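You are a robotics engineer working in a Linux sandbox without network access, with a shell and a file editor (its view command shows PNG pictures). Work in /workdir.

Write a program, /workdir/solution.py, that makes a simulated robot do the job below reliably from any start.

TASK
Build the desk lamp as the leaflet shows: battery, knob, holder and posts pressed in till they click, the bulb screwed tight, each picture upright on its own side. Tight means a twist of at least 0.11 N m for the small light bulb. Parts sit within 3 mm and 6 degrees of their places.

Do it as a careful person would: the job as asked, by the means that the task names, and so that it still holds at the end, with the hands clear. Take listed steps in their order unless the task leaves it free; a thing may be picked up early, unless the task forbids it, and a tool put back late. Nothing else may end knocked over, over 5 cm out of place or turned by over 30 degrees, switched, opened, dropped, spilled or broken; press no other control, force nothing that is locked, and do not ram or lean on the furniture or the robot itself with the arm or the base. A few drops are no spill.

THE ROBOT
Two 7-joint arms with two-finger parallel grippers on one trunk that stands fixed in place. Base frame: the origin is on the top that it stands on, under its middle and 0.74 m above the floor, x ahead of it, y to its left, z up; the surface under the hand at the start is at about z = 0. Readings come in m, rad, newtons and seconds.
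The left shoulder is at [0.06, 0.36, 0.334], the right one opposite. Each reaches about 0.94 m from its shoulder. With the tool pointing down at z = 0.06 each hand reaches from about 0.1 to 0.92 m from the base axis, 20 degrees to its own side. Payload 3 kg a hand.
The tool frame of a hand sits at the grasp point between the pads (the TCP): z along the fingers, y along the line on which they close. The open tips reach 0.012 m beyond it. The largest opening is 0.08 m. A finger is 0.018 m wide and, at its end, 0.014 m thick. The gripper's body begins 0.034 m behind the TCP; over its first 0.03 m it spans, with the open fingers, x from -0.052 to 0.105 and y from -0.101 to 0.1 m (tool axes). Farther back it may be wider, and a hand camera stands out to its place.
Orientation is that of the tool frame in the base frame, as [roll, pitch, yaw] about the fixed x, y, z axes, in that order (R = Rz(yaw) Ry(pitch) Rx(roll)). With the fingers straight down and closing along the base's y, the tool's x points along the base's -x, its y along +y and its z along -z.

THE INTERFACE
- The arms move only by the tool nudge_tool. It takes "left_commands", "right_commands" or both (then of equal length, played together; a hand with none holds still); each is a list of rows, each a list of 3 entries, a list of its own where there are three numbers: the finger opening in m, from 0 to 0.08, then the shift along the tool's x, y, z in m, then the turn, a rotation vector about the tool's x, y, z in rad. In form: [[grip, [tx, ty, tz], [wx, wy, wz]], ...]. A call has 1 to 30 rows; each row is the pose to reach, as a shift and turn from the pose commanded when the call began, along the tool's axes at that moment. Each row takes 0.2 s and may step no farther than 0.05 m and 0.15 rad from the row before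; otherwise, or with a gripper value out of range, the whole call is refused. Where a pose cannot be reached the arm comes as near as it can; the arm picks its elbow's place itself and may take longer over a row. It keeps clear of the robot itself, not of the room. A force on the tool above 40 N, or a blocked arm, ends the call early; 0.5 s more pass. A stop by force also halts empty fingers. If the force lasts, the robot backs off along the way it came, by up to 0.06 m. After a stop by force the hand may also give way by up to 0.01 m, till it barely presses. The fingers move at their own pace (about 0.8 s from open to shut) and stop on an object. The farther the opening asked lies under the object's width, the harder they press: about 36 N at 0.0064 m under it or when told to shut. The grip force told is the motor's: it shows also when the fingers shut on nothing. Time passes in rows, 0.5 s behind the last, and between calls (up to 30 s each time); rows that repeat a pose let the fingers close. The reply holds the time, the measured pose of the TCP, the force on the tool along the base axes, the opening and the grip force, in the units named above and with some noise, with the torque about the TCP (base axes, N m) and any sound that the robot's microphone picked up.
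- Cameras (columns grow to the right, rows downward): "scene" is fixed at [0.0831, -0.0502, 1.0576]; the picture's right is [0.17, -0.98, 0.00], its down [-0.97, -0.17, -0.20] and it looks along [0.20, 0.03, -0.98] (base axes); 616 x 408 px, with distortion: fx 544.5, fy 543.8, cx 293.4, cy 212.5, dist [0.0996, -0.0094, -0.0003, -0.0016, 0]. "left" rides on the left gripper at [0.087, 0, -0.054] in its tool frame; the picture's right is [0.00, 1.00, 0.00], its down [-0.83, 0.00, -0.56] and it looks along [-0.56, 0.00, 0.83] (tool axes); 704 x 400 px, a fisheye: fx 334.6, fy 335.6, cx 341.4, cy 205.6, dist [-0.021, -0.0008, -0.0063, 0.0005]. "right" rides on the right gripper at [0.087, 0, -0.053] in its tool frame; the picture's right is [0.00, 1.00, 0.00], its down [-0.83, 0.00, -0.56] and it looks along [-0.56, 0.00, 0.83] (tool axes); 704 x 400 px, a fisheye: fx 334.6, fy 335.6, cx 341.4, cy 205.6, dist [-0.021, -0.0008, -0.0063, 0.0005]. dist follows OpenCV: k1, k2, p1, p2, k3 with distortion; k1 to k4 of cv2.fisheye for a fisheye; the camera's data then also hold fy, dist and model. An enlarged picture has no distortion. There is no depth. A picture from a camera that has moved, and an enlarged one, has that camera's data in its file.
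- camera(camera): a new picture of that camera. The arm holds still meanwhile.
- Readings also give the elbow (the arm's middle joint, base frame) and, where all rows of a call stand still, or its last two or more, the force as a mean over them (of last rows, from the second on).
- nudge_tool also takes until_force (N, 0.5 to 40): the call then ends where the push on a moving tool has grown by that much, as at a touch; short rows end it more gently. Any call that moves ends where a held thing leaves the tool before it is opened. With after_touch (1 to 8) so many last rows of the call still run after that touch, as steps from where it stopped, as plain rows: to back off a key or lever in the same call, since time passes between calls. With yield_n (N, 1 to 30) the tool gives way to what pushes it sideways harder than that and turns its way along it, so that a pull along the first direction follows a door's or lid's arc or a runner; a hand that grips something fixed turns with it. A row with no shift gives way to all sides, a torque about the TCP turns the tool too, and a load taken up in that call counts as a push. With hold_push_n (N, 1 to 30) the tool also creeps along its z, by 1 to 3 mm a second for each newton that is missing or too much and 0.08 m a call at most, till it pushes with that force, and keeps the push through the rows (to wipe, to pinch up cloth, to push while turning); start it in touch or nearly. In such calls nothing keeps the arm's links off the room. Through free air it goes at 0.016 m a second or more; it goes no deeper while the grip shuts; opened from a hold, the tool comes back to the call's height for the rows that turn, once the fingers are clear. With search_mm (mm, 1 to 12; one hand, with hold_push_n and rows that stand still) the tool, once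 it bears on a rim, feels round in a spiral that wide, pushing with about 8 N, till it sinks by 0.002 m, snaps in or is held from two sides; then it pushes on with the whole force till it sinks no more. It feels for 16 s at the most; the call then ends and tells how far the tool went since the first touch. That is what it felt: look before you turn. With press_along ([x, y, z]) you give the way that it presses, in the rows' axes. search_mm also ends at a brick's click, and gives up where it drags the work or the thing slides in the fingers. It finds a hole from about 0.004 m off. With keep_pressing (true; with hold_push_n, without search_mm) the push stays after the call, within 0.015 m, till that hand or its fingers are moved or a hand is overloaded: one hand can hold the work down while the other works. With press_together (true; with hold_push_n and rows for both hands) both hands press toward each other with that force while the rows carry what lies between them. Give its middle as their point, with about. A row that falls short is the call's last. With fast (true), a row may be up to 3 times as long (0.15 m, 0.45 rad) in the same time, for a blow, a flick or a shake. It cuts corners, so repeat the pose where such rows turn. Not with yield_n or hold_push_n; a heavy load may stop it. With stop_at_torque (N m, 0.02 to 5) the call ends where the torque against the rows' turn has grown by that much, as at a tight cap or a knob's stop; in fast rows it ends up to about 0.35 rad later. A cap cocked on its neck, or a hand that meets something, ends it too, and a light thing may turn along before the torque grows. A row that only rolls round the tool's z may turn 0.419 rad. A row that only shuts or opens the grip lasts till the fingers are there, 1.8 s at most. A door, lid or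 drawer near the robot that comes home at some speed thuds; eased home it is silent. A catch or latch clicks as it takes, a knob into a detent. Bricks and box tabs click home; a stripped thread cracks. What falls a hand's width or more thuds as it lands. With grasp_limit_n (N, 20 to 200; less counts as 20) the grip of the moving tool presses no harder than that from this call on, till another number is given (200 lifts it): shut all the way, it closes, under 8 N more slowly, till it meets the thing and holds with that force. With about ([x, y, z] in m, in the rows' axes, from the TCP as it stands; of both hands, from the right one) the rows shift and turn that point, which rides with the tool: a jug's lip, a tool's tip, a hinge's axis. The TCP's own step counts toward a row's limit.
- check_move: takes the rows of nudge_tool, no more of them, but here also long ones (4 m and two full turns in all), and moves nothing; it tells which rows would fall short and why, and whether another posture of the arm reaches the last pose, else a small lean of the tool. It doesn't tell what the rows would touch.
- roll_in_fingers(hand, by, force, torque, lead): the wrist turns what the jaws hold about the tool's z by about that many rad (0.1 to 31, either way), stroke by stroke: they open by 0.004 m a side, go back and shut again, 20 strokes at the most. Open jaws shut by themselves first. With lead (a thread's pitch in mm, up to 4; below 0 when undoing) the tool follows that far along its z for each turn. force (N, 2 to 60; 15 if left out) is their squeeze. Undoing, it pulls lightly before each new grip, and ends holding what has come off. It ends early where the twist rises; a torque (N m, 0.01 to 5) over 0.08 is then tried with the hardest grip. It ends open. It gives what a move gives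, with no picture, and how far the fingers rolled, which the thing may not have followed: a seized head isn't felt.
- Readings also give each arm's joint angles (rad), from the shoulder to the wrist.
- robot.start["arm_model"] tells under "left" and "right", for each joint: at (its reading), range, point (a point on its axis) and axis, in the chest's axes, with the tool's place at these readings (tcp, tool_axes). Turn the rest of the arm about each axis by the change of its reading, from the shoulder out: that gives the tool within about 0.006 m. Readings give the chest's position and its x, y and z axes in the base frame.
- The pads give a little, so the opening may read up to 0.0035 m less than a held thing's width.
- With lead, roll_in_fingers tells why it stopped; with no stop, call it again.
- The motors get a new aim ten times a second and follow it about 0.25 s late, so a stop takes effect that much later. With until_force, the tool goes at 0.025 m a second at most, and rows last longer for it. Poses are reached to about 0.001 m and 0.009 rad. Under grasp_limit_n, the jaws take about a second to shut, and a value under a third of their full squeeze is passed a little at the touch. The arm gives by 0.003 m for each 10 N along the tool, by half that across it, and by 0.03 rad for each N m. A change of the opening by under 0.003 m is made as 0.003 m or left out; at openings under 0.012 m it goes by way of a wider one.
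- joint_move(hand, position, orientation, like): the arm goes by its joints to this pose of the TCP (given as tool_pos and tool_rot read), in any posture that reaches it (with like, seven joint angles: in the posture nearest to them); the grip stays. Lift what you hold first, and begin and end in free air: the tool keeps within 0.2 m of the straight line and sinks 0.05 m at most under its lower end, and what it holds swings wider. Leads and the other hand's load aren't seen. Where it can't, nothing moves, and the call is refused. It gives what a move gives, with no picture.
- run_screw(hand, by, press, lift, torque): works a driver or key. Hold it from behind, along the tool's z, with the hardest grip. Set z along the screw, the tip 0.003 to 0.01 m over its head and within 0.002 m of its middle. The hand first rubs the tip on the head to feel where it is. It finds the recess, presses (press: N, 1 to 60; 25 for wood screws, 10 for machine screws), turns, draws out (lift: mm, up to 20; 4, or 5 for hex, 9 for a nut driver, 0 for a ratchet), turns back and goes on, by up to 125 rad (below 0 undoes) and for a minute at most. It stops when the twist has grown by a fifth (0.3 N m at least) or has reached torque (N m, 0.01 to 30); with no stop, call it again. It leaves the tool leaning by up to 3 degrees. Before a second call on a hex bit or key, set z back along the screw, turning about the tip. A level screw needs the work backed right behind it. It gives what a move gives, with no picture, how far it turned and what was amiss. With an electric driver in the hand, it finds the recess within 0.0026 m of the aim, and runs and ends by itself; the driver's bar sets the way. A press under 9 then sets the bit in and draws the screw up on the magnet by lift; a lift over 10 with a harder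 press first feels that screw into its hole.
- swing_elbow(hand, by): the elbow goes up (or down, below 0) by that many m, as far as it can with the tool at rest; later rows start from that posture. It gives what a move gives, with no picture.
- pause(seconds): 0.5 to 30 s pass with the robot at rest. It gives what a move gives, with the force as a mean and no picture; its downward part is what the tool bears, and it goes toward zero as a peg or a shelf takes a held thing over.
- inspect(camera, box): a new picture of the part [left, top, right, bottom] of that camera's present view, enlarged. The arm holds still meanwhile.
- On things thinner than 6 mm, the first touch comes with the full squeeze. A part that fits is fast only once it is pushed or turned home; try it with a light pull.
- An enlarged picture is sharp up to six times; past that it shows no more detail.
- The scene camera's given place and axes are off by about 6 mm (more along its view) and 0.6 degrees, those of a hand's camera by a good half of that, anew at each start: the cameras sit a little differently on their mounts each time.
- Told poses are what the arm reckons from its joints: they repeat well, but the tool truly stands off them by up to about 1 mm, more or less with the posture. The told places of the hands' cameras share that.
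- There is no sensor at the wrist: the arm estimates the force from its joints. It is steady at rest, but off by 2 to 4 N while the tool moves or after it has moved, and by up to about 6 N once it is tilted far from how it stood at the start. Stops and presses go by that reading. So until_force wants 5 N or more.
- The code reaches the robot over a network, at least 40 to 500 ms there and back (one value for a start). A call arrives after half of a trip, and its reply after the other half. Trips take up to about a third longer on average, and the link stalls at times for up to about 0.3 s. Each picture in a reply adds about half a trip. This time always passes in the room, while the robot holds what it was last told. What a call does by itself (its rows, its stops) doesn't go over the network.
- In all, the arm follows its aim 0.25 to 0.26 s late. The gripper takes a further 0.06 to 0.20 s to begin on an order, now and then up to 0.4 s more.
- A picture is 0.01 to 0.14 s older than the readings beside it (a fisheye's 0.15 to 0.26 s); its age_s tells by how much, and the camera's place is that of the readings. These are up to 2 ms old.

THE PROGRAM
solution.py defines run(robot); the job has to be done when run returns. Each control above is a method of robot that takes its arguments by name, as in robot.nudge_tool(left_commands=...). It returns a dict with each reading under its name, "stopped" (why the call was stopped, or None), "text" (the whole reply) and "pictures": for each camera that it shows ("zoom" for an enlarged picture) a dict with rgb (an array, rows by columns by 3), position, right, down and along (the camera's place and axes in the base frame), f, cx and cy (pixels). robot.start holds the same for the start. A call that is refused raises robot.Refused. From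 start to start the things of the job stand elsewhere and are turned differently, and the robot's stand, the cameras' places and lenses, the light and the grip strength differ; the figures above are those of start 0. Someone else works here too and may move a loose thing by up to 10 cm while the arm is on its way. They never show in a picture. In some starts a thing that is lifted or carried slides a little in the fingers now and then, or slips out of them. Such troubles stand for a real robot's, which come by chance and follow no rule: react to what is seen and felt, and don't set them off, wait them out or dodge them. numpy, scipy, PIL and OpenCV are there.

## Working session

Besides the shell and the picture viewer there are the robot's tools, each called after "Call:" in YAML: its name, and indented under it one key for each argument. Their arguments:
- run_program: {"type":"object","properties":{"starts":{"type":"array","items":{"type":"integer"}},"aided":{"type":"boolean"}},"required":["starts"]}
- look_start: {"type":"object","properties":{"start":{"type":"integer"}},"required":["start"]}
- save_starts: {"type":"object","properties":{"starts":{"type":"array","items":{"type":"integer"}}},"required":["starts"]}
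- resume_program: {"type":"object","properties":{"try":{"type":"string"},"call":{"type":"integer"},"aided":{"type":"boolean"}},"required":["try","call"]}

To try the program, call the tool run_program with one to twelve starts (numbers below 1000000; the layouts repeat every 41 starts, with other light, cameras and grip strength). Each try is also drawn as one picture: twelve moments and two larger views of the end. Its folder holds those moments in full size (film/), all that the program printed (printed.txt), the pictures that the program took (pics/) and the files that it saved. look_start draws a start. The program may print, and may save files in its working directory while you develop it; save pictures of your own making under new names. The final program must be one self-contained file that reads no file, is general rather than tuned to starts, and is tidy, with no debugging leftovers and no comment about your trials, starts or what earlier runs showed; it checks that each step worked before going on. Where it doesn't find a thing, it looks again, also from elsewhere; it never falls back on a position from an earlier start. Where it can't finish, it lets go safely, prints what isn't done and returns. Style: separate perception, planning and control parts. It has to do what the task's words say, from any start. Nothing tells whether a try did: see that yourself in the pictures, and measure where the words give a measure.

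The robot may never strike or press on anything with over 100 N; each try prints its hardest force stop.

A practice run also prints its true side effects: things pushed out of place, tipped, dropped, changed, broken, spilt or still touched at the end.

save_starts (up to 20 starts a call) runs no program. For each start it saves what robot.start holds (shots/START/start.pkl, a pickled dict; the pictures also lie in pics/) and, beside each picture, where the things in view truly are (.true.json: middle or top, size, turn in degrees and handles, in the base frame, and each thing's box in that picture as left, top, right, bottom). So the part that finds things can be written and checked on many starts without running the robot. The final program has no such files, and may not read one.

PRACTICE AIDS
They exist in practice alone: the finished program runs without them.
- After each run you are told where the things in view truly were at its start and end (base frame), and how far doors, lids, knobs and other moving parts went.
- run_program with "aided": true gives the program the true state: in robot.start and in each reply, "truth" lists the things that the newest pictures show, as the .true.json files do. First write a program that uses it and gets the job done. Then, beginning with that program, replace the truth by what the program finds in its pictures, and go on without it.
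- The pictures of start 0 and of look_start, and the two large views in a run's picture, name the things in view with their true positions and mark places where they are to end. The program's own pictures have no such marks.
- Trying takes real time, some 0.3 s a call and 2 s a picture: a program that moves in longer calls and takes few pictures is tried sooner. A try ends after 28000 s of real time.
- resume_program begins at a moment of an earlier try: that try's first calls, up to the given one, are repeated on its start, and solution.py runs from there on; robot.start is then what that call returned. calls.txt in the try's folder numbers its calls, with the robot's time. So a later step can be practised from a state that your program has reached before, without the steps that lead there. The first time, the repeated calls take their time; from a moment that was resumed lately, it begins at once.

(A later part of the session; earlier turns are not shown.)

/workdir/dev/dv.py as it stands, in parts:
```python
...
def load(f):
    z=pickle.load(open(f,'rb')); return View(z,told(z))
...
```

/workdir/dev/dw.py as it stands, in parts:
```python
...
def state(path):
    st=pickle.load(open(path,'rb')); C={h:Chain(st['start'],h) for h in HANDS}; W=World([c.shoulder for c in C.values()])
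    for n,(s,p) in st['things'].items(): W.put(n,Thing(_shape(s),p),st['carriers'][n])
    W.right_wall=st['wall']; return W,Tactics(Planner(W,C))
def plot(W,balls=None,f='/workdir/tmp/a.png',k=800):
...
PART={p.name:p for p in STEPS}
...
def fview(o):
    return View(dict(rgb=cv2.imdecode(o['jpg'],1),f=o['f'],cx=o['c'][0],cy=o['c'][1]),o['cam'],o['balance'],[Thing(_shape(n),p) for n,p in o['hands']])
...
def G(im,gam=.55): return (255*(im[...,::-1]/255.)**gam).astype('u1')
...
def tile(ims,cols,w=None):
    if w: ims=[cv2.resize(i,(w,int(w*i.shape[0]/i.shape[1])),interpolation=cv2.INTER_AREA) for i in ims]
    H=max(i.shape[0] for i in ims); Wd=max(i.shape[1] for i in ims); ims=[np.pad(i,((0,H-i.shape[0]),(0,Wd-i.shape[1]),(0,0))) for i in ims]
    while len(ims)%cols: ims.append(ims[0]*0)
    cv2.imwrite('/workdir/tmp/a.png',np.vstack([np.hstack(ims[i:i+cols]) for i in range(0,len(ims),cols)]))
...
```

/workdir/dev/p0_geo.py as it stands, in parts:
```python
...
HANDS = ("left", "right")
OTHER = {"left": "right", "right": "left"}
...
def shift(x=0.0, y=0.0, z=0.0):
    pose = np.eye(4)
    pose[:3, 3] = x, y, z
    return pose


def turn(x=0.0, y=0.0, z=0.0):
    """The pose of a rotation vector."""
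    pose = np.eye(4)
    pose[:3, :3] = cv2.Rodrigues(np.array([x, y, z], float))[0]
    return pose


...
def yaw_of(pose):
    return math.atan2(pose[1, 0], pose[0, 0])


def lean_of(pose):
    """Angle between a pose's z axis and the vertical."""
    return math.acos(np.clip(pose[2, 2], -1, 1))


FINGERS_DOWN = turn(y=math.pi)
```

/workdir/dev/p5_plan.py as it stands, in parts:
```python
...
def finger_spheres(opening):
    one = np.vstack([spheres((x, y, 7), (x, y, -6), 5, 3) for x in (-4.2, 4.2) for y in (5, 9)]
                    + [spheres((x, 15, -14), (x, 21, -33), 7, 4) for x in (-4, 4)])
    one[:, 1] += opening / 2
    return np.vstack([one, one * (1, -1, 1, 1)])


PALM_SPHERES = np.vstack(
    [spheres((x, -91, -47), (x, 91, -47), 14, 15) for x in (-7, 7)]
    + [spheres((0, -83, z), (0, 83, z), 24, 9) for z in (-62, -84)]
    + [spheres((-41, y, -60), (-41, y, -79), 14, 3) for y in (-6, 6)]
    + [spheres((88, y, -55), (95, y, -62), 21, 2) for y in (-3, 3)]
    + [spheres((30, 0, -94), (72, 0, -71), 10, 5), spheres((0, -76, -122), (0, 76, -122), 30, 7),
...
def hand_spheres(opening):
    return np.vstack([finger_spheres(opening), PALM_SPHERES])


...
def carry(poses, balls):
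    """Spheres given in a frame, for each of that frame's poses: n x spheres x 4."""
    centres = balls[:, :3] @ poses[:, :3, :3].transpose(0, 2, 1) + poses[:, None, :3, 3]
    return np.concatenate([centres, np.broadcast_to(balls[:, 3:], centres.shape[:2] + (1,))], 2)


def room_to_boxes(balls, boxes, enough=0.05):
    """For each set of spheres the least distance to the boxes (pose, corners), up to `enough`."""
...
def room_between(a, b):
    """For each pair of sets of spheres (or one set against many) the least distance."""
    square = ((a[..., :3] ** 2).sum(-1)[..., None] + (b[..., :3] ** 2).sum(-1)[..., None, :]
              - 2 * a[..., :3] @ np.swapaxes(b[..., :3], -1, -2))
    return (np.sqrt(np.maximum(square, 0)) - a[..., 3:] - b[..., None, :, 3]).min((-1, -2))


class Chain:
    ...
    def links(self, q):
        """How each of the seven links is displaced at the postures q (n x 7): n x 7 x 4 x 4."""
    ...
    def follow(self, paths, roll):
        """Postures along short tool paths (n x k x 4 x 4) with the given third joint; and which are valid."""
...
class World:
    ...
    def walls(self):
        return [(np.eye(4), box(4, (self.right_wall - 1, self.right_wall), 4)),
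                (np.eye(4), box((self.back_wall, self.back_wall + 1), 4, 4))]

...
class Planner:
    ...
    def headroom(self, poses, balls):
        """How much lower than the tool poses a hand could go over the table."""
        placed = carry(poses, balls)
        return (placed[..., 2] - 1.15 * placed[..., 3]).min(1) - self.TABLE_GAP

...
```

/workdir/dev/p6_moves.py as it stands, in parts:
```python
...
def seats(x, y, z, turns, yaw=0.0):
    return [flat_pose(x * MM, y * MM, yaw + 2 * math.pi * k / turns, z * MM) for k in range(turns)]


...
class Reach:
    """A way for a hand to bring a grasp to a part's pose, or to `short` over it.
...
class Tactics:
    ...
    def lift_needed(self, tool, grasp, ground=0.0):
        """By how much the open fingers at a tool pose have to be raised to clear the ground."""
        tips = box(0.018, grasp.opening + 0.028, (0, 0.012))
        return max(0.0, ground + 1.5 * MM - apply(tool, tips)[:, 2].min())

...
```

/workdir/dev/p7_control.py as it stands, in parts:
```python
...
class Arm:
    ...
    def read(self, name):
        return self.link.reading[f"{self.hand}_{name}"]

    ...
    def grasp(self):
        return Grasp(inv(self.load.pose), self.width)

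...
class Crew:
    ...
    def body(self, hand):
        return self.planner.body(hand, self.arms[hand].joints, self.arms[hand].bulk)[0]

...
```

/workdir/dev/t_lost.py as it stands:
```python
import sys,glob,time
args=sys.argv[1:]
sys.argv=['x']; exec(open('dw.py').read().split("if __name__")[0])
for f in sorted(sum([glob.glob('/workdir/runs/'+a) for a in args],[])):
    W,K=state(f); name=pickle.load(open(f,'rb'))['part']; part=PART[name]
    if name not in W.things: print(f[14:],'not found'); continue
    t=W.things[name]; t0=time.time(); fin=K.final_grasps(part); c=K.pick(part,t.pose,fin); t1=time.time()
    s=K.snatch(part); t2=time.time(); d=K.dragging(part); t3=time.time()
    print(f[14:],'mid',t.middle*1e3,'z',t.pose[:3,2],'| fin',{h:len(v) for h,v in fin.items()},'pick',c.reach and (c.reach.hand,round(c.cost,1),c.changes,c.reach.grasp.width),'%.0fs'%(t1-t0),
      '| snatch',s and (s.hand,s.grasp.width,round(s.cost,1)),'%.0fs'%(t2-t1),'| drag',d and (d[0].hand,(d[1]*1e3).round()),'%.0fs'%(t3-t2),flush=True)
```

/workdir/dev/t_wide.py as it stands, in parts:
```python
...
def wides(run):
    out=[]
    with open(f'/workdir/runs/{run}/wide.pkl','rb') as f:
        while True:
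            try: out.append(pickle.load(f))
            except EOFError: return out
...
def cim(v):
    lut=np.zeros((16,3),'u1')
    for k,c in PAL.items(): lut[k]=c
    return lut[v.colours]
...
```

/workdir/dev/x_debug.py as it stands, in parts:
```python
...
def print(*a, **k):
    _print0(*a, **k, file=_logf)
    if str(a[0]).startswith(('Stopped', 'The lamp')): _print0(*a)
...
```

View /workdir/runs/038_start28/film.png

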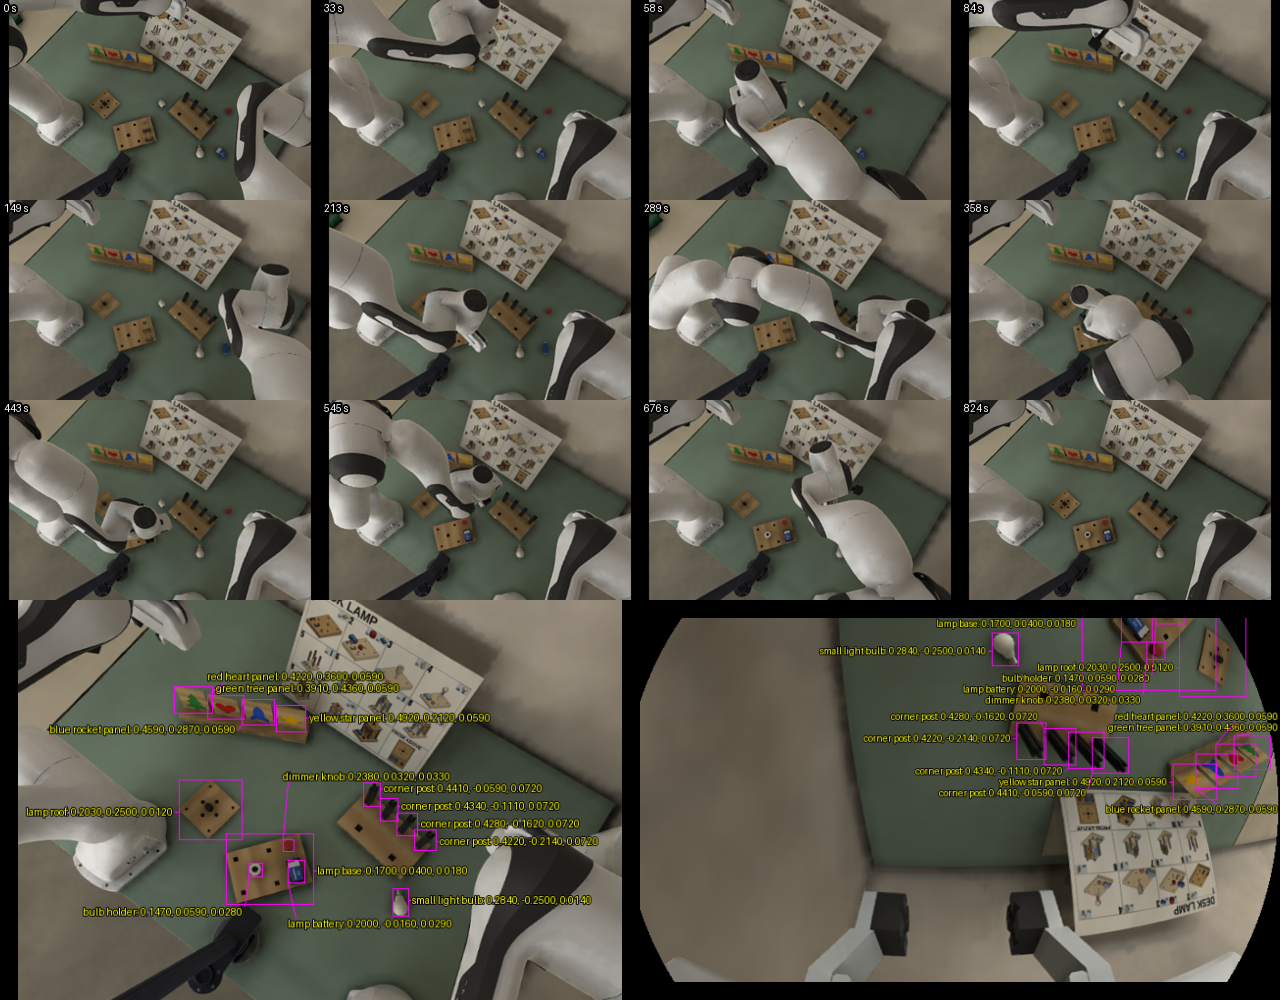

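View /workdir/runs/038_start29/film.png

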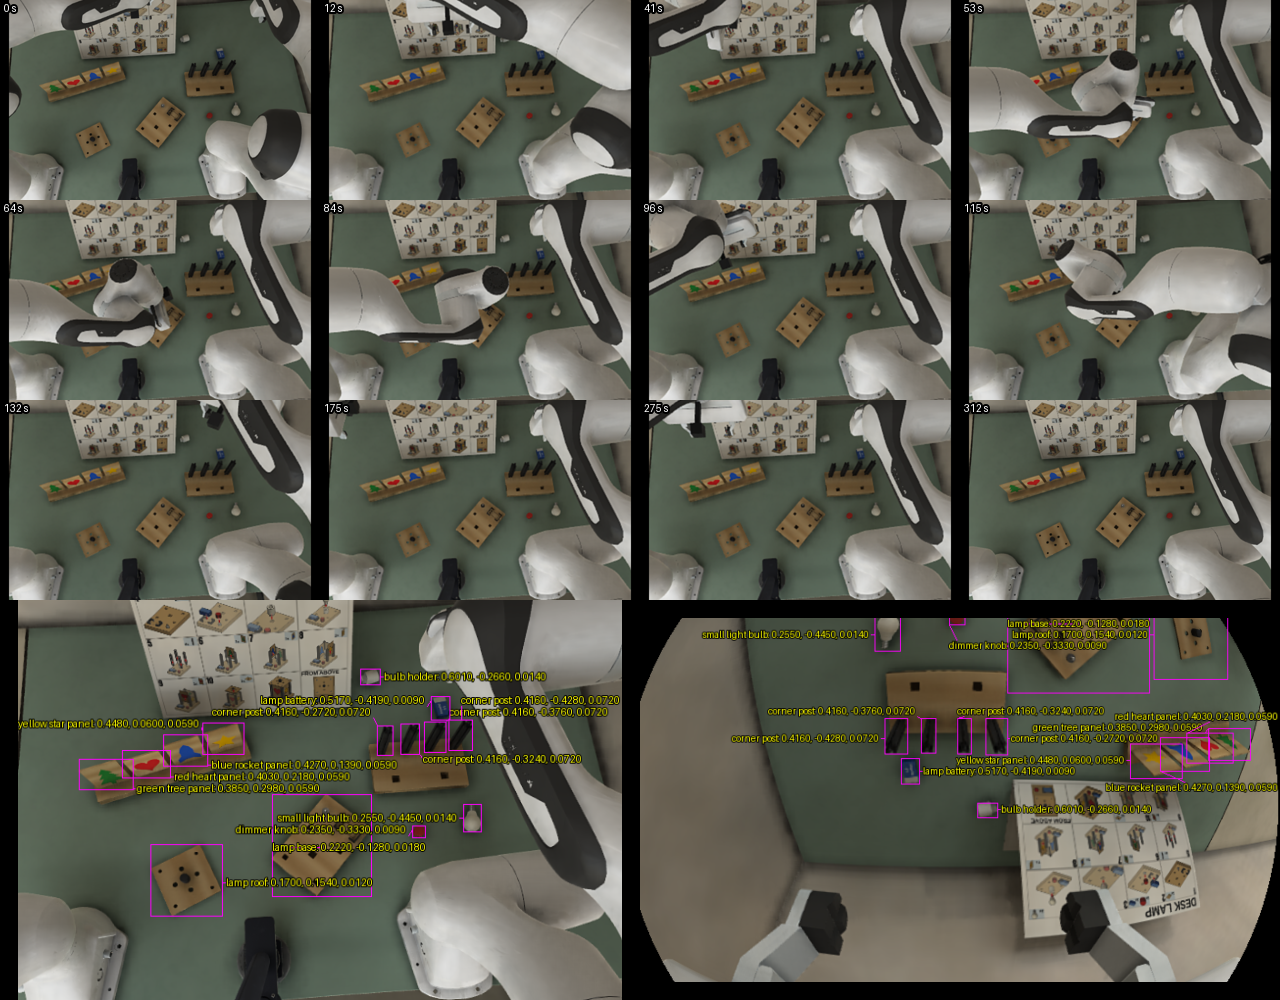

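```bash
cd /workdir/dev; cat dw.py; export OMP_NUM_THREADS=1; python3 t_lost.py 038_start24/state_tree.pkl 038_start28/state_bulb.pkl 038_start29/state_battery.pkl
```

```text
import pickle,json,sys,time,glob
for _f in ['p0_geo','p1_shapes','p2_kit','p3_vision','p4_find','p5_plan','p6_moves']: exec(open(f'/workdir/dev/{_f}.py').read())
np.set_printoptions(precision=2,suppress=True,linewidth=170)
def _shape(n): return Shape(*[globals()[t](p/MM,c,tr) for t,p,c,tr in n]) if isinstance(n,list) else PANELS[n] if n in PANELS else globals()[n]
def state(path):
    st=pickle.load(open(path,'rb')); C={h:Chain(st['start'],h) for h in HANDS}; W=World([c.shoulder for c in C.values()])
    for n,(s,p) in st['things'].items(): W.put(n,Thing(_shape(s),p),st['carriers'][n])
    W.right_wall=st['wall']; return W,Tactics(Planner(W,C))
def plot(W,balls=None,f='/workdir/tmp/a.png',k=800):
    im=np.full((int(.9*k),int(1.3*k),3),255,'u1'); px=lambda p:np.c_[(.65-p[:,1])*k,(.82-p[:,0])*k].astype(np.int32)
    for P,b in W.boxes()[2:]:
        c=apply(P,b); cv2.polylines(im,[cv2.convexHull(px(c))],True,(0,0,0) if c[:,2].max()>.05 else (0,140,0),1)
    for n,t in W.things.items(): cv2.putText(im,n,tuple(px(t.middle[None])[0].tolist()),0,.35,(200,0,0))
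    if balls is not None:
        for b in balls: cv2.circle(im,tuple(px(b[None,:3])[0].tolist()),int(b[3]*k),(0,0,255),1)
    if f: cv2.imwrite(f,im)
    return im
PART={p.name:p for p in STEPS}
def fits(run):
    out=[]
    with open(f'/workdir/runs/{run}/fits.pkl','rb') as f:
        while True:
            try: out.append(pickle.load(f))
            except EOFError: return {o['n']:o for o in out}
def fview(o):
    return View(dict(rgb=cv2.imdecode(o['jpg'],1),f=o['f'],cx=o['c'][0],cy=o['c'][1]),o['cam'],o['balance'],[Thing(_shape(n),p) for n,p in o['hands']])
def fblock(o): return [Thing(_shape(n),p) for n,p in o['blockers']]
def G(im,gam=.55): return (255*(im[...,::-1]/255.)**gam).astype('u1')
def draw(v,items,im=None):
    im=G(v.rgb).copy() if im is None else im
    for shape,pose,b in items:
        L=outline(v,shape,inv(v.pose)@pose,b,500)
        for p,r in zip(L.pixels,L.rim): cv2.circle(im,tuple((p*16).round().astype(int)),14,(0,255,255) if r else (255,0,255),-1,cv2.LINE_AA,4)
    return im
def tile(ims,cols,w=None):
    if w: ims=[cv2.resize(i,(w,int(w*i.shape[0]/i.shape[1])),interpolation=cv2.INTER_AREA) for i in ims]
    H=max(i.shape[0] for i in ims); Wd=max(i.shape[1] for i in ims); ims=[np.pad(i,((0,H-i.shape[0]),(0,Wd-i.shape[1]),(0,0))) for i in ims]
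    while len(ims)%cols: ims.append(ims[0]*0)
    cv2.imwrite('/workdir/tmp/a.png',np.vstack([np.hstack(ims[i:i+cols]) for i in range(0,len(ims),cols)]))
def show(run,ns,cols=3,w=520):
    F=fits(run); ims=[]
    for n in ns:
        o=F[n]; v=fview(o); im=draw(v,[(_shape(o['shape']),o['pose'],fblock(o))]); cv2.putText(im,'%d %s %.2f'%(n,o['who'],o['match']),(8,28),0,.9,(255,255,255),2); ims.append(im)
    tile(ims,cols,w)
if __name__=='__main__' and len(sys.argv)>2 and sys.argv[0].endswith('dw.py'): show(sys.argv[1],eval(sys.argv[2]),*map(int,sys.argv[3:]))
038_start24/state_tree.pkl mid [213.28 401.02  58.22] z [0. 0. 1.] | fin {'left': 12, 'right': 12} pick None 0s | snatch ('right', 0.072, np.float64(6.9)) 1s | drag None 1s
038_start28/state_bulb.pkl mid [ 283.87 -248.35   14.1 ] z [-0.82 -0.51  0.26] | fin {'left': 0, 'right': 0} pick None 0s | snatch ('left', 0.072, np.float64(2.9)) 1s | drag ('right', array([-50.,  87.,   0.])) 11s
038_start29/state_battery.pkl mid [ 518.17 -419.58    8.5 ] z [-0.  0.  1.] | fin {'left': 10, 'right': 0} pick None 0s | snatch None 2s | drag None 0s
```

```bash
cd /workdir/dev; cat > t_why.py <<'EOF'
import sys
args=sys.argv[1:]
sys.argv=['x']; exec(open('dw.py').read().split("if __name__")[0])
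def why(K,reaches,skip):
    P=K.planner; W=K.world; out=[]
    names=['rightwall','backwall']+['mount%d'%i for i in range(len(W.mounts))]+[n for n,t in W.things.items() if n not in skip for b in t.shape.bulk]
    boxes=W.boxes(skip)
    for r in reaches:
        balls=np.vstack([hand_spheres(r.grasp.opening),finger_spheres(r.grasp.width)])
        path=np.linspace(r.before,r.tool,5); placed=carry(path,balls)
        rooms=[room_to_boxes(placed,[b]).min() for b in boxes]; k=int(np.argmin(rooms)); head=P.headroom(path,balls).min()
        txt='%s yaw %4.0f lean %2.0f w %.0f | hand %.1f %s head %.1f |'%(r.hand[0],math.degrees(yaw_of(r.tool@FINGERS_DOWN)),math.degrees(lean_of(r.tool@FINGERS_DOWN)),r.grasp.width*1e3,rooms[k]*1e3,names[k],head*1e3)
        ch=P.chains[r.hand]
        for roll in ch.ELBOW_ROLLS:
            q,v=ch.follow(path[None,::2],roll)
            if not v[0]: txt+=' noIK'; continue
            q=q[0]; body=P.body(r.hand,q,PALM_SPHERES[::2]); links=body[:,:len(ch.balls)]
            rs=[room_to_boxes(links[:,ch.link_of>=2],[b]).min() for b in boxes]; k=int(np.argmin(rs))
            self_=room_between(body[:,len(ch.balls)-2:],links[:,ch.link_of<=1]).min(); oth=room_between(body,K.parked[OTHER[r.hand]]).min()-.01
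            m=min((rs[k],names[k]),(self_,'self'),(oth,'other'),(room_to_boxes(links,W.walls()).min(),'wall')); txt+=' %s%.0f'%(m[1],m[0]*1e3)
        print(txt)
def picks(K,part,grasps=None):
    pose=K.world.things[part.name].pose; rs=[]
    for g in grasps or part.grasps:
        tool=pose@g.pose
        if tool[2,2]>-.8 or abs(tool[2,1])>.45: continue
        back=K.lift_needed(tool,g)/-tool[2,2]; g=replace(g,pose=g.pose@shift(z=-back))
        rs+=[Reach(h,g,pose,pose@g.pose@shift(z=-.06)) for h in HANDS]
    why(K,sorted(rs,key=lambda r:r.hand),[part.name])
def seatw(K,part):
    ups=[g for g in part.grasps if lean_of(g.pose@FINGERS_DOWN)<.6]; pose=K.world.things['base'].pose@part.seats[0]
    why(K,[Reach(h,g,pose,shift(z=part.entry+K.HOVER)@pose@g.pose) for h in HANDS for g in ups],[part.name])
if args:
    f='/workdir/runs/'+args[0]; W,K=state(f); part=PART[pickle.load(open(f,'rb'))['part']]; plot(W)
    (picks if args[1]=='pick' else seatw)(K,part); print('wall',W.right_wall)
EOF
export OMP_NUM_THREADS=1; python3 t_why.py 038_start24/state_tree.pkl pick; cp ../tmp/a.png ../tmp/a1.png; python3 t_why.py 038_start28/state_bulb.pkl seat; cp ../tmp/a.png ../tmp/a2.png; python3 t_why.py 038_start29/state_battery.pkl pick; python3 -c "
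import cv2,numpy as np
cv2.imwrite('/workdir/tmp/a.png',cv2.resize(np.vstack([np.hstack([cv2.imread('/workdir/tmp/a1.png'),cv2.imread('/workdir/tmp/a2.png')]),np.hstack([cv2.imread('/workdir/tmp/a.png')]*2)]),None,fx=.75,fy=.75,interpolation=cv2.INTER_AREA))"
```

```text
l yaw  116 lean  0 w 3 | hand -25.3 mount4 head 82.4 | noIK noIK noIK noIK noIK
l yaw  116 lean 15 w 3 | hand -44.6 mount4 head 81.6 | noIK noIK noIK noIK noIK
l yaw  116 lean 15 w 3 | hand -19.9 mount4 head 81.6 | noIK noIK noIK noIK noIK
l yaw  -64 lean  0 w 3 | hand -25.3 mount4 head 82.4 | noIK noIK noIK noIK noIK
l yaw  -64 lean 15 w 3 | hand -19.9 mount4 head 81.6 | noIK noIK noIK noIK noIK
l yaw  -64 lean 15 w 3 | hand -44.6 mount4 head 81.6 | noIK noIK noIK noIK noIK
l yaw  116 lean  0 w 3 | hand -25.3 mount4 head 90.4 | noIK noIK noIK noIK noIK
l yaw  116 lean 15 w 3 | hand -44.6 mount4 head 89.6 | noIK noIK noIK noIK noIK
l yaw  116 lean 15 w 3 | hand -19.9 mount4 head 89.6 | noIK noIK noIK noIK noIK
l yaw  -64 lean  0 w 3 | hand -25.3 mount4 head 90.4 | noIK noIK noIK noIK noIK
l yaw  -64 lean 15 w 3 | hand -19.9 mount4 head 89.6 | noIK noIK noIK noIK noIK
l yaw  -64 lean 15 w 3 | hand -44.6 mount4 head 89.6 | noIK noIK noIK noIK noIK
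r yaw  116 lean  0 w 3 | hand -25.3 mount4 head 82.4 | other-80 other-65 other-100 mount4-56 other-106
r yaw  116 lean 15 w 3 | hand -44.6 mount4 head 81.6 | noIK noIK noIK noIK noIK
r yaw  116 lean 15 w 3 | hand -19.9 mount4 head 81.6 | other-67 other-44 other-88 other-14 other-102
r yaw  -64 lean  0 w 3 | hand -25.3 mount4 head 82.4 | noIK noIK noIK mount4-56 noIK
r yaw  -64 lean 15 w 3 | hand -19.9 mount4 head 81.6 | noIK noIK noIK other-14 other-102
r yaw  -64 lean 15 w 3 | hand -44.6 mount4 head 81.6 | noIK noIK noIK noIK noIK
r yaw  116 lean  0 w 3 | hand -25.3 mount4 head 90.4 | other-79 other-65 other-100 other-54 other-108
r yaw  116 lean 15 w 3 | hand -44.6 mount4 head 89.6 | noIK noIK noIK noIK noIK
r yaw  116 lean 15 w 3 | hand -19.9 mount4 head 89.6 | other-67 other-45 other-87 other-16 other-102
r yaw  -64 lean  0 w 3 | hand -25.3 mount4 head 90.4 | noIK noIK noIK other-54 noIK
r yaw  -64 lean 15 w 3 | hand -19.9 mount4 head 89.6 | noIK noIK noIK other-16 other-102
r yaw  -64 lean 15 w 3 | hand -44.6 mount4 head 89.6 | noIK noIK noIK noIK noIK
wall -0.625
l yaw   51 lean  0 w 35 | hand -12.1 mount1 head 63.5 | noIK noIK noIK noIK noIK
l yaw   81 lean  0 w 35 | hand 15.6 mount1 head 63.5 | noIK noIK noIK noIK noIK
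l yaw  111 lean  0 w 35 | hand -15.3 mount1 head 63.5 | noIK noIK noIK noIK noIK
l yaw  141 lean  0 w 35 | hand -13.2 mount1 head 63.5 | noIK noIK noIK noIK noIK
l yaw  171 lean  0 w 35 | hand 19.0 holder head 63.5 | noIK noIK noIK noIK noIK
l yaw -159 lean  0 w 35 | hand 16.3 mount1 head 63.5 | noIK noIK noIK noIK noIK
l yaw -129 lean  0 w 35 | hand 20.2 holder head 63.5 | noIK noIK noIK noIK noIK
l yaw  -99 lean  0 w 35 | hand 15.6 mount1 head 63.5 | noIK noIK noIK noIK noIK
l yaw  -69 lean  0 w 35 | hand -15.3 mount1 head 63.5 | noIK noIK noIK noIK noIK
l yaw  -39 lean  0 w 35 | hand -13.2 mount1 head 63.5 | noIK noIK noIK noIK noIK
l yaw   -9 lean  0 w 35 | hand 17.6 mount1 head 63.5 | noIK noIK noIK noIK noIK
l yaw   21 lean  0 w 35 | hand -14.3 mount1 head 63.5 | noIK noIK noIK noIK noIK
r yaw   51 lean  0 w 35 | hand -12.1 mount1 head 63.5 | mount2-42 mount2-38 mount2-57 mount2-31 mount2-77
r yaw   81 lean  0 w 35 | hand 15.6 mount1 head 63.5 | mount2-42 mount2-38 mount2-57 mount2-31 mount2-77
r yaw  111 lean  0 w 35 | hand -15.3 mount1 head 63.5 | mount2-42 mount2-38 mount2-57 mount2-31 mount2-77
r yaw  141 lean  0 w 35 | hand -13.2 mount1 head 63.5 | mount2-42 mount2-38 mount2-57 mount2-31 mount2-77
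r yaw  171 lean  0 w 35 | hand 19.0 holder head 63.5 | mount2-42 mount2-38 mount2-57 mount2-31 mount2-77
r yaw -159 lean  0 w 35 | hand 16.3 mount1 head 63.5 | mount2-42 mount2-38 mount2-57 mount2-31 mount2-77
r yaw -129 lean  0 w 35 | hand 20.2 holder head 63.5 | mount2-42 mount2-38 mount2-57 mount2-31 mount2-77
r yaw  -99 lean  0 w 35 | hand 15.6 mount1 head 63.5 | mount2-42 mount2-38 mount2-57 mount2-31 noIK
r yaw  -69 lean  0 w 35 | hand -15.3 mount1 head 63.5 | noIK noIK noIK noIK noIK
r yaw  -39 lean  0 w 35 | hand -13.2 mount1 head 63.5 | noIK noIK noIK noIK mount2-77
r yaw   -9 lean  0 w 35 | hand 17.6 mount1 head 63.5 | mount2-42 mount2-38 mount2-57 noIK mount2-77
r yaw   21 lean  0 w 35 | hand -14.3 mount1 head 63.5 | mount2-42 mount2-38 mount2-57 mount2-31 mount2-77
wall -0.53
l yaw    7 lean  0 w 26 | hand -96.0 rightwall head 0.7 | noIK noIK noIK noIK noIK
l yaw    7 lean 10 w 26 | hand -94.8 rightwall head 1.0 | noIK noIK noIK noIK noIK
l yaw    7 lean 10 w 26 | hand -98.9 rightwall head 1.0 | noIK noIK noIK noIK noIK
l yaw    7 lean 20 w 26 | hand -93.5 rightwall head 1.6 | noIK noIK noIK noIK noIK
l yaw    7 lean 20 w 26 | hand -102.3 rightwall head 1.6 | noIK noIK noIK noIK noIK
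l yaw    7 lean 30 w 26 | hand -92.3 rightwall head 2.0 | noIK noIK noIK noIK noIK
l yaw -173 lean  0 w 26 | hand -96.0 rightwall head 0.7 | noIK noIK noIK noIK noIK
l yaw -173 lean 10 w 26 | hand -98.9 rightwall head 1.0 | noIK noIK noIK noIK noIK
l yaw -173 lean 10 w 26 | hand -94.8 rightwall head 1.0 | noIK noIK noIK noIK noIK
l yaw -173 lean 20 w 26 | hand -102.3 rightwall head 1.6 | noIK noIK noIK noIK noIK
l yaw -173 lean 20 w 26 | hand -93.5 rightwall head 1.6 | noIK noIK noIK noIK noIK
l yaw -173 lean 30 w 26 | hand -105.7 rightwall head 2.0 | noIK noIK noIK noIK noIK
l yaw   97 lean  0 w 48 | hand -105.3 rightwall head 4.2 | noIK noIK noIK noIK noIK
l yaw   97 lean 12 w 48 | hand -90.4 rightwall head 3.5 | noIK noIK noIK noIK noIK
l yaw   97 lean 12 w 48 | hand -128.4 rightwall head 3.5 | noIK noIK noIK noIK noIK
l yaw   97 lean 25 w 48 | hand -70.4 rightwall head 3.1 | noIK noIK noIK noIK noIK
l yaw  -83 lean  0 w 48 | hand -45.0 rightwall head 4.2 | noIK noIK noIK noIK noIK
l yaw  -83 lean 12 w 48 | hand -101.5 rightwall head 3.5 | noIK noIK noIK noIK noIK
l yaw  -83 lean 12 w 48 | hand -31.7 rightwall head 3.5 | noIK noIK noIK noIK noIK
l yaw  -83 lean 25 w 48 | hand -165.5 rightwall head 3.1 | noIK noIK noIK noIK noIK
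l yaw    7 lean  0 w 26 | hand -96.0 rightwall head 8.7 | noIK noIK noIK noIK noIK
l yaw -173 lean  0 w 26 | hand -96.0 rightwall head 8.7 | noIK noIK noIK noIK noIK
r yaw    7 lean  0 w 26 | hand -96.0 rightwall head 0.7 | rightwall-86 rightwall-185 wall-59 rightwall-289 wall-36
r yaw    7 lean 10 w 26 | hand -94.8 rightwall head 1.0 | rightwall-86 rightwall-172 wall-60 rightwall-277 wall-38
r yaw    7 lean 10 w 26 | hand -98.9 rightwall head 1.0 | rightwall-71 rightwall-206 wall-57 rightwall-305 wall-33
r yaw    7 lean 20 w 26 | hand -93.5 rightwall head 1.6 | rightwall-84 rightwall-168 wall-60 rightwall-269 wall-40
r yaw    7 lean 20 w 26 | hand -102.3 rightwall head 1.6 | wall-65 rightwall-154 wall-56 noIK wall-32
r yaw    7 lean 30 w 26 | hand -92.3 rightwall head 2.0 | rightwall-82 rightwall-167 wall-60 rightwall-262 wall-43
r yaw -173 lean  0 w 26 | hand -96.0 rightwall head 0.7 | rightwall-86 rightwall-185 noIK rightwall-289 noIK
r yaw -173 lean 10 w 26 | hand -98.9 rightwall head 1.0 | noIK rightwall-206 noIK rightwall-305 wall-33
r yaw -173 lean 10 w 26 | hand -94.8 rightwall head 1.0 | rightwall-86 rightwall-172 noIK rightwall-277 noIK
r yaw -173 lean 20 w 26 | hand -102.3 rightwall head 1.6 | wall-65 noIK wall-56 noIK wall-32
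r yaw -173 lean 20 w 26 | hand -93.5 rightwall head 1.6 | rightwall-84 rightwall-168 noIK rightwall-269 noIK
r yaw -173 lean 30 w 26 | hand -105.7 rightwall head 2.0 | rightwall-104 noIK wall-58 noIK wall-33
r yaw   97 lean  0 w 48 | hand -105.3 rightwall head 4.2 | rightwall-86 rightwall-182 wall-59 rightwall-286 wall-36
r yaw   97 lean 12 w 48 | hand -90.4 rightwall head 3.5 | rightwall-96 rightwall-171 wall-59 rightwall-269 wall-29
r yaw   97 lean 12 w 48 | hand -128.4 rightwall head 3.5 | rightwall-88 rightwall-178 wall-61 rightwall-305 rightwall-43
r yaw   97 lean 25 w 48 | hand -70.4 rightwall head 3.1 | rightwall-81 rightwall-152 wall-59 rightwall-250 wall-25
r yaw  -83 lean  0 w 48 | hand -45.0 rightwall head 4.2 | rightwall-86 rightwall-182 wall-59 noIK wall-36
r yaw  -83 lean 12 w 48 | hand -101.5 rightwall head 3.5 | rightwall-88 rightwall-178 wall-61 noIK rightwall-43
r yaw  -83 lean 12 w 48 | hand -31.7 rightwall head 3.5 | noIK noIK wall-59 noIK wall-29
r yaw  -83 lean 25 w 48 | hand -165.5 rightwall head 3.1 | rightwall-114 rightwall-182 rightwall-106 rightwall-325 rightwall-99
r yaw    7 lean  0 w 26 | hand -96.0 rightwall head 8.7 | rightwall-86 rightwall-178 wall-59 rightwall-283 wall-36
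r yaw -173 lean  0 w 26 | hand -96.0 rightwall head 8.7 | rightwall-86 rightwall-178 noIK rightwall-283 noIK
wall -0.43
```

View /workdir/tmp/a.png

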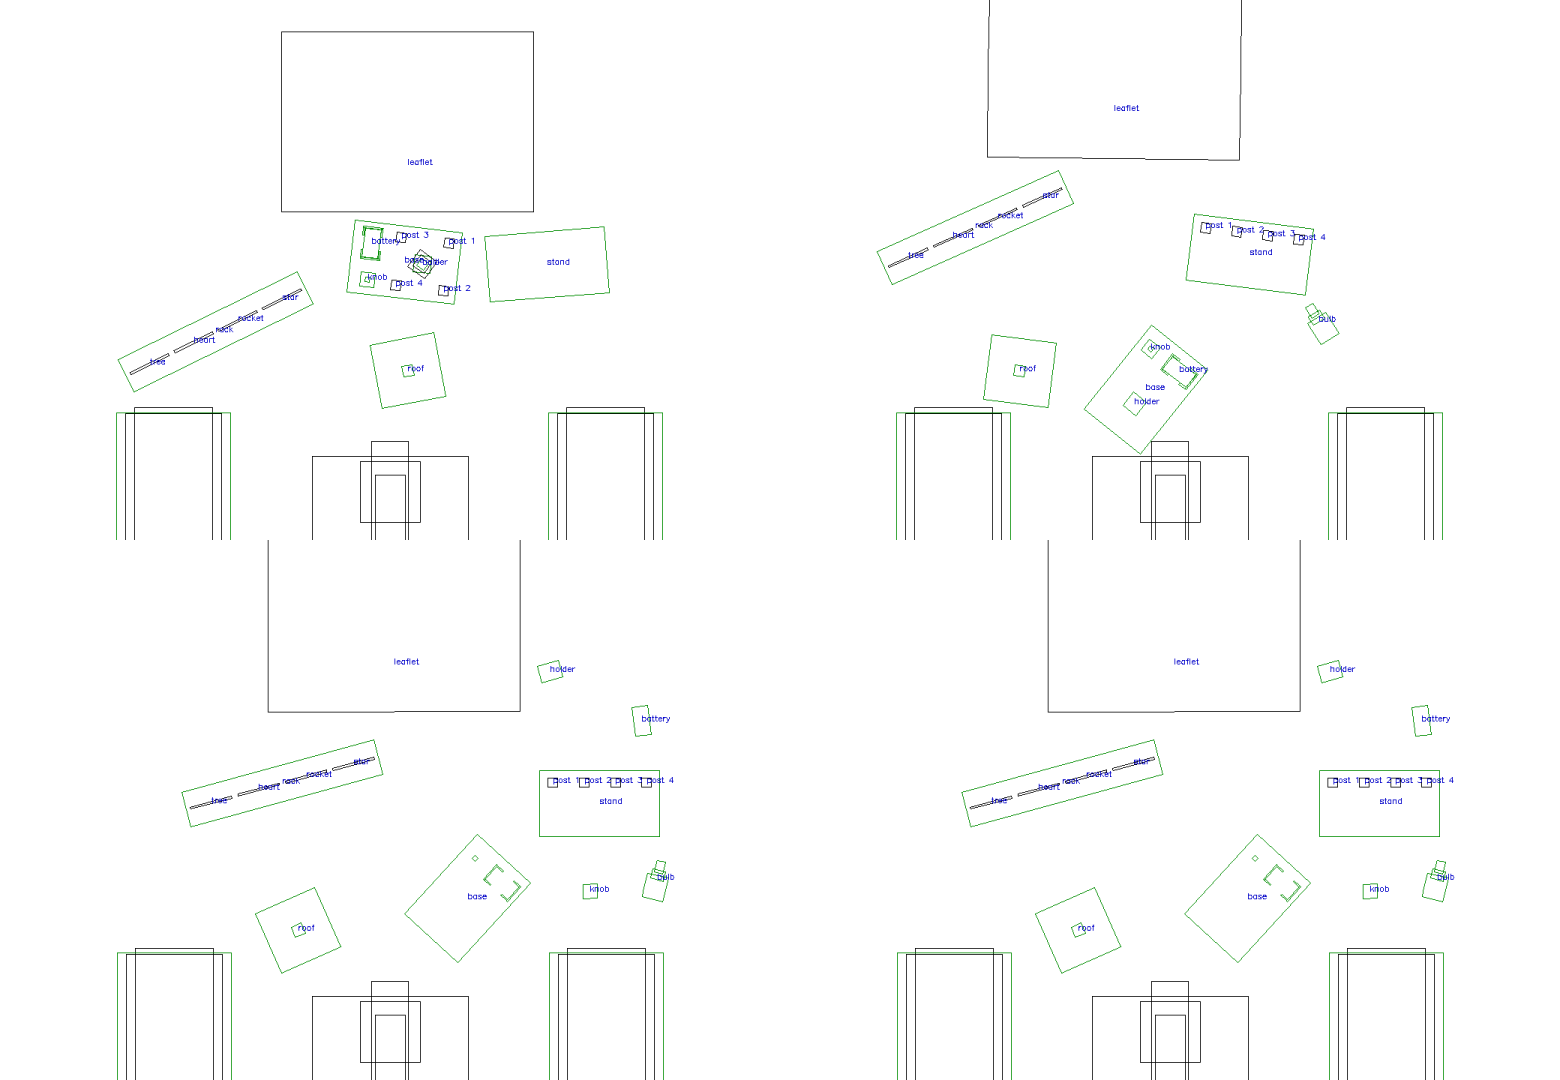

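```bash
cd /workdir/dev; export OMP_NUM_THREADS=1; cat > /tmp/t.py <<'EOF'
import sys
sys.argv=['x']; exec(open('dw.py').read().split("if __name__")[0])
W,K=state('/workdir/runs/038_start28/state_bulb.pkl'); ch=K.planner.chains['left']
print(ch.low,ch.high); print(ch.points, ch.at)
for lean in (0,-.15,-.3,-.5,.15,.3):
  line=''
  for z in (.02,.06,.1,.14,.18,.24):
    rs=np.arange(.1,.5,.005); paths=np.array([shift(.06+r,.36,z)@turn(y=lean)@FINGERS_DOWN for r in rs])[:,None]
    best=None
    for roll in ch.ELBOW_ROLLS:
        q,v=ch.follow(paths,roll)
        if v.any() and (best is None or rs[v][0]<best[0]): best=(rs[v][0],q[v][0,0])
    line+=' z%.2f r%.3f'%(z,best[0])
  print(lean,line,best[1])
import glob
for d in sorted(glob.glob('/workdir/runs/03[58]_*')):
    st=pickle.load(open(d+'/state_battery.pkl','rb')); L=st['things']['leaflet'][1]
    print(d[14:],'wall',round(st['wall'],3),'leaflet',L[:2,3],'stand',st['things']['stand'][1][:2,3],'rack',st['things']['rack'][1][:2,3])
EOF
python3 /tmp/t.py; cat t_wide.py
```

```text
[-2.86 -1.73 -2.86  0.1  -2.86 -0.58 -3.65] [2.86 1.73 2.86 3.04 2.86 3.12 2.08]
[[0.06 0.36 0.33]
 [0.06 0.36 0.33]
 [0.05 0.36 0.65]
 [0.13 0.34 0.65]
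 [0.49 0.22 0.56]
 [0.49 0.22 0.56]
 [0.57 0.19 0.45]] [ 0.21 -0.03  0.11  2.07  0.    1.11  0.31]
0  z0.02 r0.235 z0.06 r0.290 z0.10 r0.320 z0.14 r0.310 z0.18 r0.300 z0.24 r0.260 [-0.92 -1.38  1.    2.97  0.98  1.48 -0.77]
-0.15  z0.02 r0.310 z0.06 r0.295 z0.10 r0.345 z0.14 r0.335 z0.18 r0.330 z0.24 r0.300 [-0.87 -1.22  1.    2.96  1.06  1.21 -0.74]
-0.3  z0.02 r0.360 z0.06 r0.355 z0.10 r0.255 z0.14 r0.340 z0.18 r0.350 z0.24 r0.335 [-0.81 -1.05  1.    2.96  1.15  0.92 -0.76]
-0.5  z0.02 r0.475 z0.06 r0.470 z0.10 r0.410 z0.14 r0.275 z0.18 r0.330 z0.24 r0.365 [-0.72 -0.84  1.    2.97  1.36  0.56 -0.89]
0.15  z0.02 r0.215 z0.06 r0.285 z0.10 r0.285 z0.14 r0.280 z0.18 r0.265 z0.24 r0.225 [-0.96 -1.45  1.    2.96  0.88  1.66 -0.81]
0.3  z0.02 r0.205 z0.06 r0.255 z0.10 r0.255 z0.14 r0.250 z0.18 r0.235 z0.24 r0.190 [-0.96 -1.48  1.    2.96  0.77  1.78 -0.83]
035_start43 wall -0.525 leaflet [0.54 0.15] stand [ 0.38 -0.16] rack [0.4  0.41]
035_start46 wall -0.525 leaflet [0.54 0.15] stand [ 0.38 -0.16] rack [0.43 0.38]
035_start48 wall -0.525 leaflet [0.55 0.09] stand [ 0.37 -0.15] rack [0.48 0.36]
035_start49 wall -0.625 leaflet [0.54 0.03] stand [ 0.39 -0.26] rack [0.47 0.26]
035_start50 wall -0.525 leaflet [0.57 0.08] stand [ 0.47 -0.04] rack [0.41 0.4 ]
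035_start51 wall -0.58 leaflet [0.55 0.17] stand [ 0.3  -0.21] rack [0.44 0.34]
035_start52 wall -0.63 leaflet [0.56 0.04] stand [ 0.31 -0.23] rack [0.48 0.26]
035_start53 wall -0.625 leaflet [0.57 0.  ] stand [ 0.29 -0.22] rack [0.44 0.29]
035_start54 wall -0.63 leaflet [ 0.56 -0.1 ] stand [ 0.4  -0.22] rack [0.45 0.26]
035_start56 wall -0.525 leaflet [0.55 0.08] stand [ 0.37 -0.2 ] rack [0.43 0.39]
035_start57 wall -0.575 leaflet [0.56 0.1 ] stand [ 0.42 -0.22] rack [0.44 0.3 ]
035_start59 wall -0.53 leaflet [0.55 0.03] stand [ 0.42 -0.19] rack [0.43 0.38]
038_start20 wall -0.63 leaflet [ 0.54 -0.06] stand [ 0.41 -0.21] rack [0.41 0.31]
038_start21 wall -0.53 leaflet [0.53 0.17] stand [ 0.28 -0.17] rack [0.44 0.38]
038_start22 wall -0.575 leaflet [0.56 0.05] stand [ 0.28 -0.22] rack [0.44 0.34]
038_start23 wall -0.53 leaflet [0.57 0.06] stand [ 0.34 -0.17] rack [0.47 0.34]
038_start24 wall -0.625 leaflet [ 0.47 -0.03] stand [ 0.38 -0.26] rack [0.27 0.29]
038_start25 wall -0.63 leaflet [0.56 0.01] stand [ 0.38 -0.28] rack [0.42 0.28]
038_start26 wall -0.525 leaflet [0.67 0.22] stand [ 0.29 -0.16] rack [0.42 0.39]
038_start27 wall -0.525 leaflet [0.55 0.09] stand [ 0.35 -0.07] rack [0.38 0.3 ]
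038_start28 wall -0.53 leaflet [0.56 0.09] stand [ 0.4  -0.13] rack [0.44 0.32]
038_start29 wall -0.43 leaflet [ 0.54 -0.01] stand [ 0.38 -0.35] rack [0.41 0.18]
038_start30 wall -0.53 leaflet [0.55 0.16] stand [ 0.47 -0.14] rack [0.42 0.36]
038_start31 wall -0.63 leaflet [0.56 0.06] stand [ 0.28 -0.24] rack [0.4 0.3]
import sys
args=sys.argv[1:]
sys.argv=['x']; exec(open('dw.py').read().split("if __name__")[0])
def wides(run):
    out=[]
    with open(f'/workdir/runs/{run}/wide.pkl','rb') as f:
        while True:
            try: out.append(pickle.load(f))
            except EOFError: return out
PAL={TABLE:(90,90,90),WHITE:(255,255,255),WOOD:(90,150,200),DARK:(0,0,0),RED:(0,0,255),BLUE:(255,0,0),GREEN:(0,255,0),YELLOW:(0,255,255)}
def cim(v):
    lut=np.zeros((16,3),'u1')
    for k,c in PAL.items(): lut[k]=c
    return lut[v.colours]
def crop(v,p,r=.13):
    px=v.pixels(apply(inv(v.pose),np.array([p])))[0]; R=int(r*v.f/np.linalg.norm(v.pose[:3,3]-p))
    if not v.shows(px[None])[0]: return None
    out=[]
    for im in (G(v.rgb,.7),cim(v)):
        im=np.pad(im,((R,R),(R,R),(0,0))); x,y=px.astype(int); out.append(cv2.resize(im[y:y+2*R,x:x+2*R],(280,280)))
    return np.vstack(out)
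if __name__=='__main__' and args:
    ims=[]
    for a in args:
        run,lo,hi,x,y=a.split(','); n=0
        for o in wides(run):
            if int(lo)<=o['call']<=int(hi) and n<3:
                c=crop(fview(o),np.array([int(x),int(y),10])*1e-3)
                if c is not None: cv2.putText(c,'%s %d'%(run[-2:],o['call']),(4,16),0,.6,(255,255,255),2); ims.append(c); n+=1
    tile(ims,6)
```

```bash
cd /workdir/dev; export OMP_NUM_THREADS=1; cat > /tmp/t.py <<'EOF'
import sys
sys.argv=['x']; exec(open('t_wide.py').read().split("if __name__=='__main__' and args")[0])
ims=[]
for run,ks in (('038_start29',(4,5)),('038_start26',(5,6))):
    ws=wides(run); print(run,[w['call'] for w in ws])
    for k in ks:
        v=fview(ws[k]); ims+=[G(v.rgb,.7),cim(v)]
tile(ims,2,700)
EOF
python3 /tmp/t.py
```

```text
038_start29 [7, 10, 16, 19, 69, 72, 77, 80, 88, 91, 94, 97, 100, 103]
038_start26 [6, 9, 15, 18, 50, 53, 58, 61, 729, 732, 735]
```

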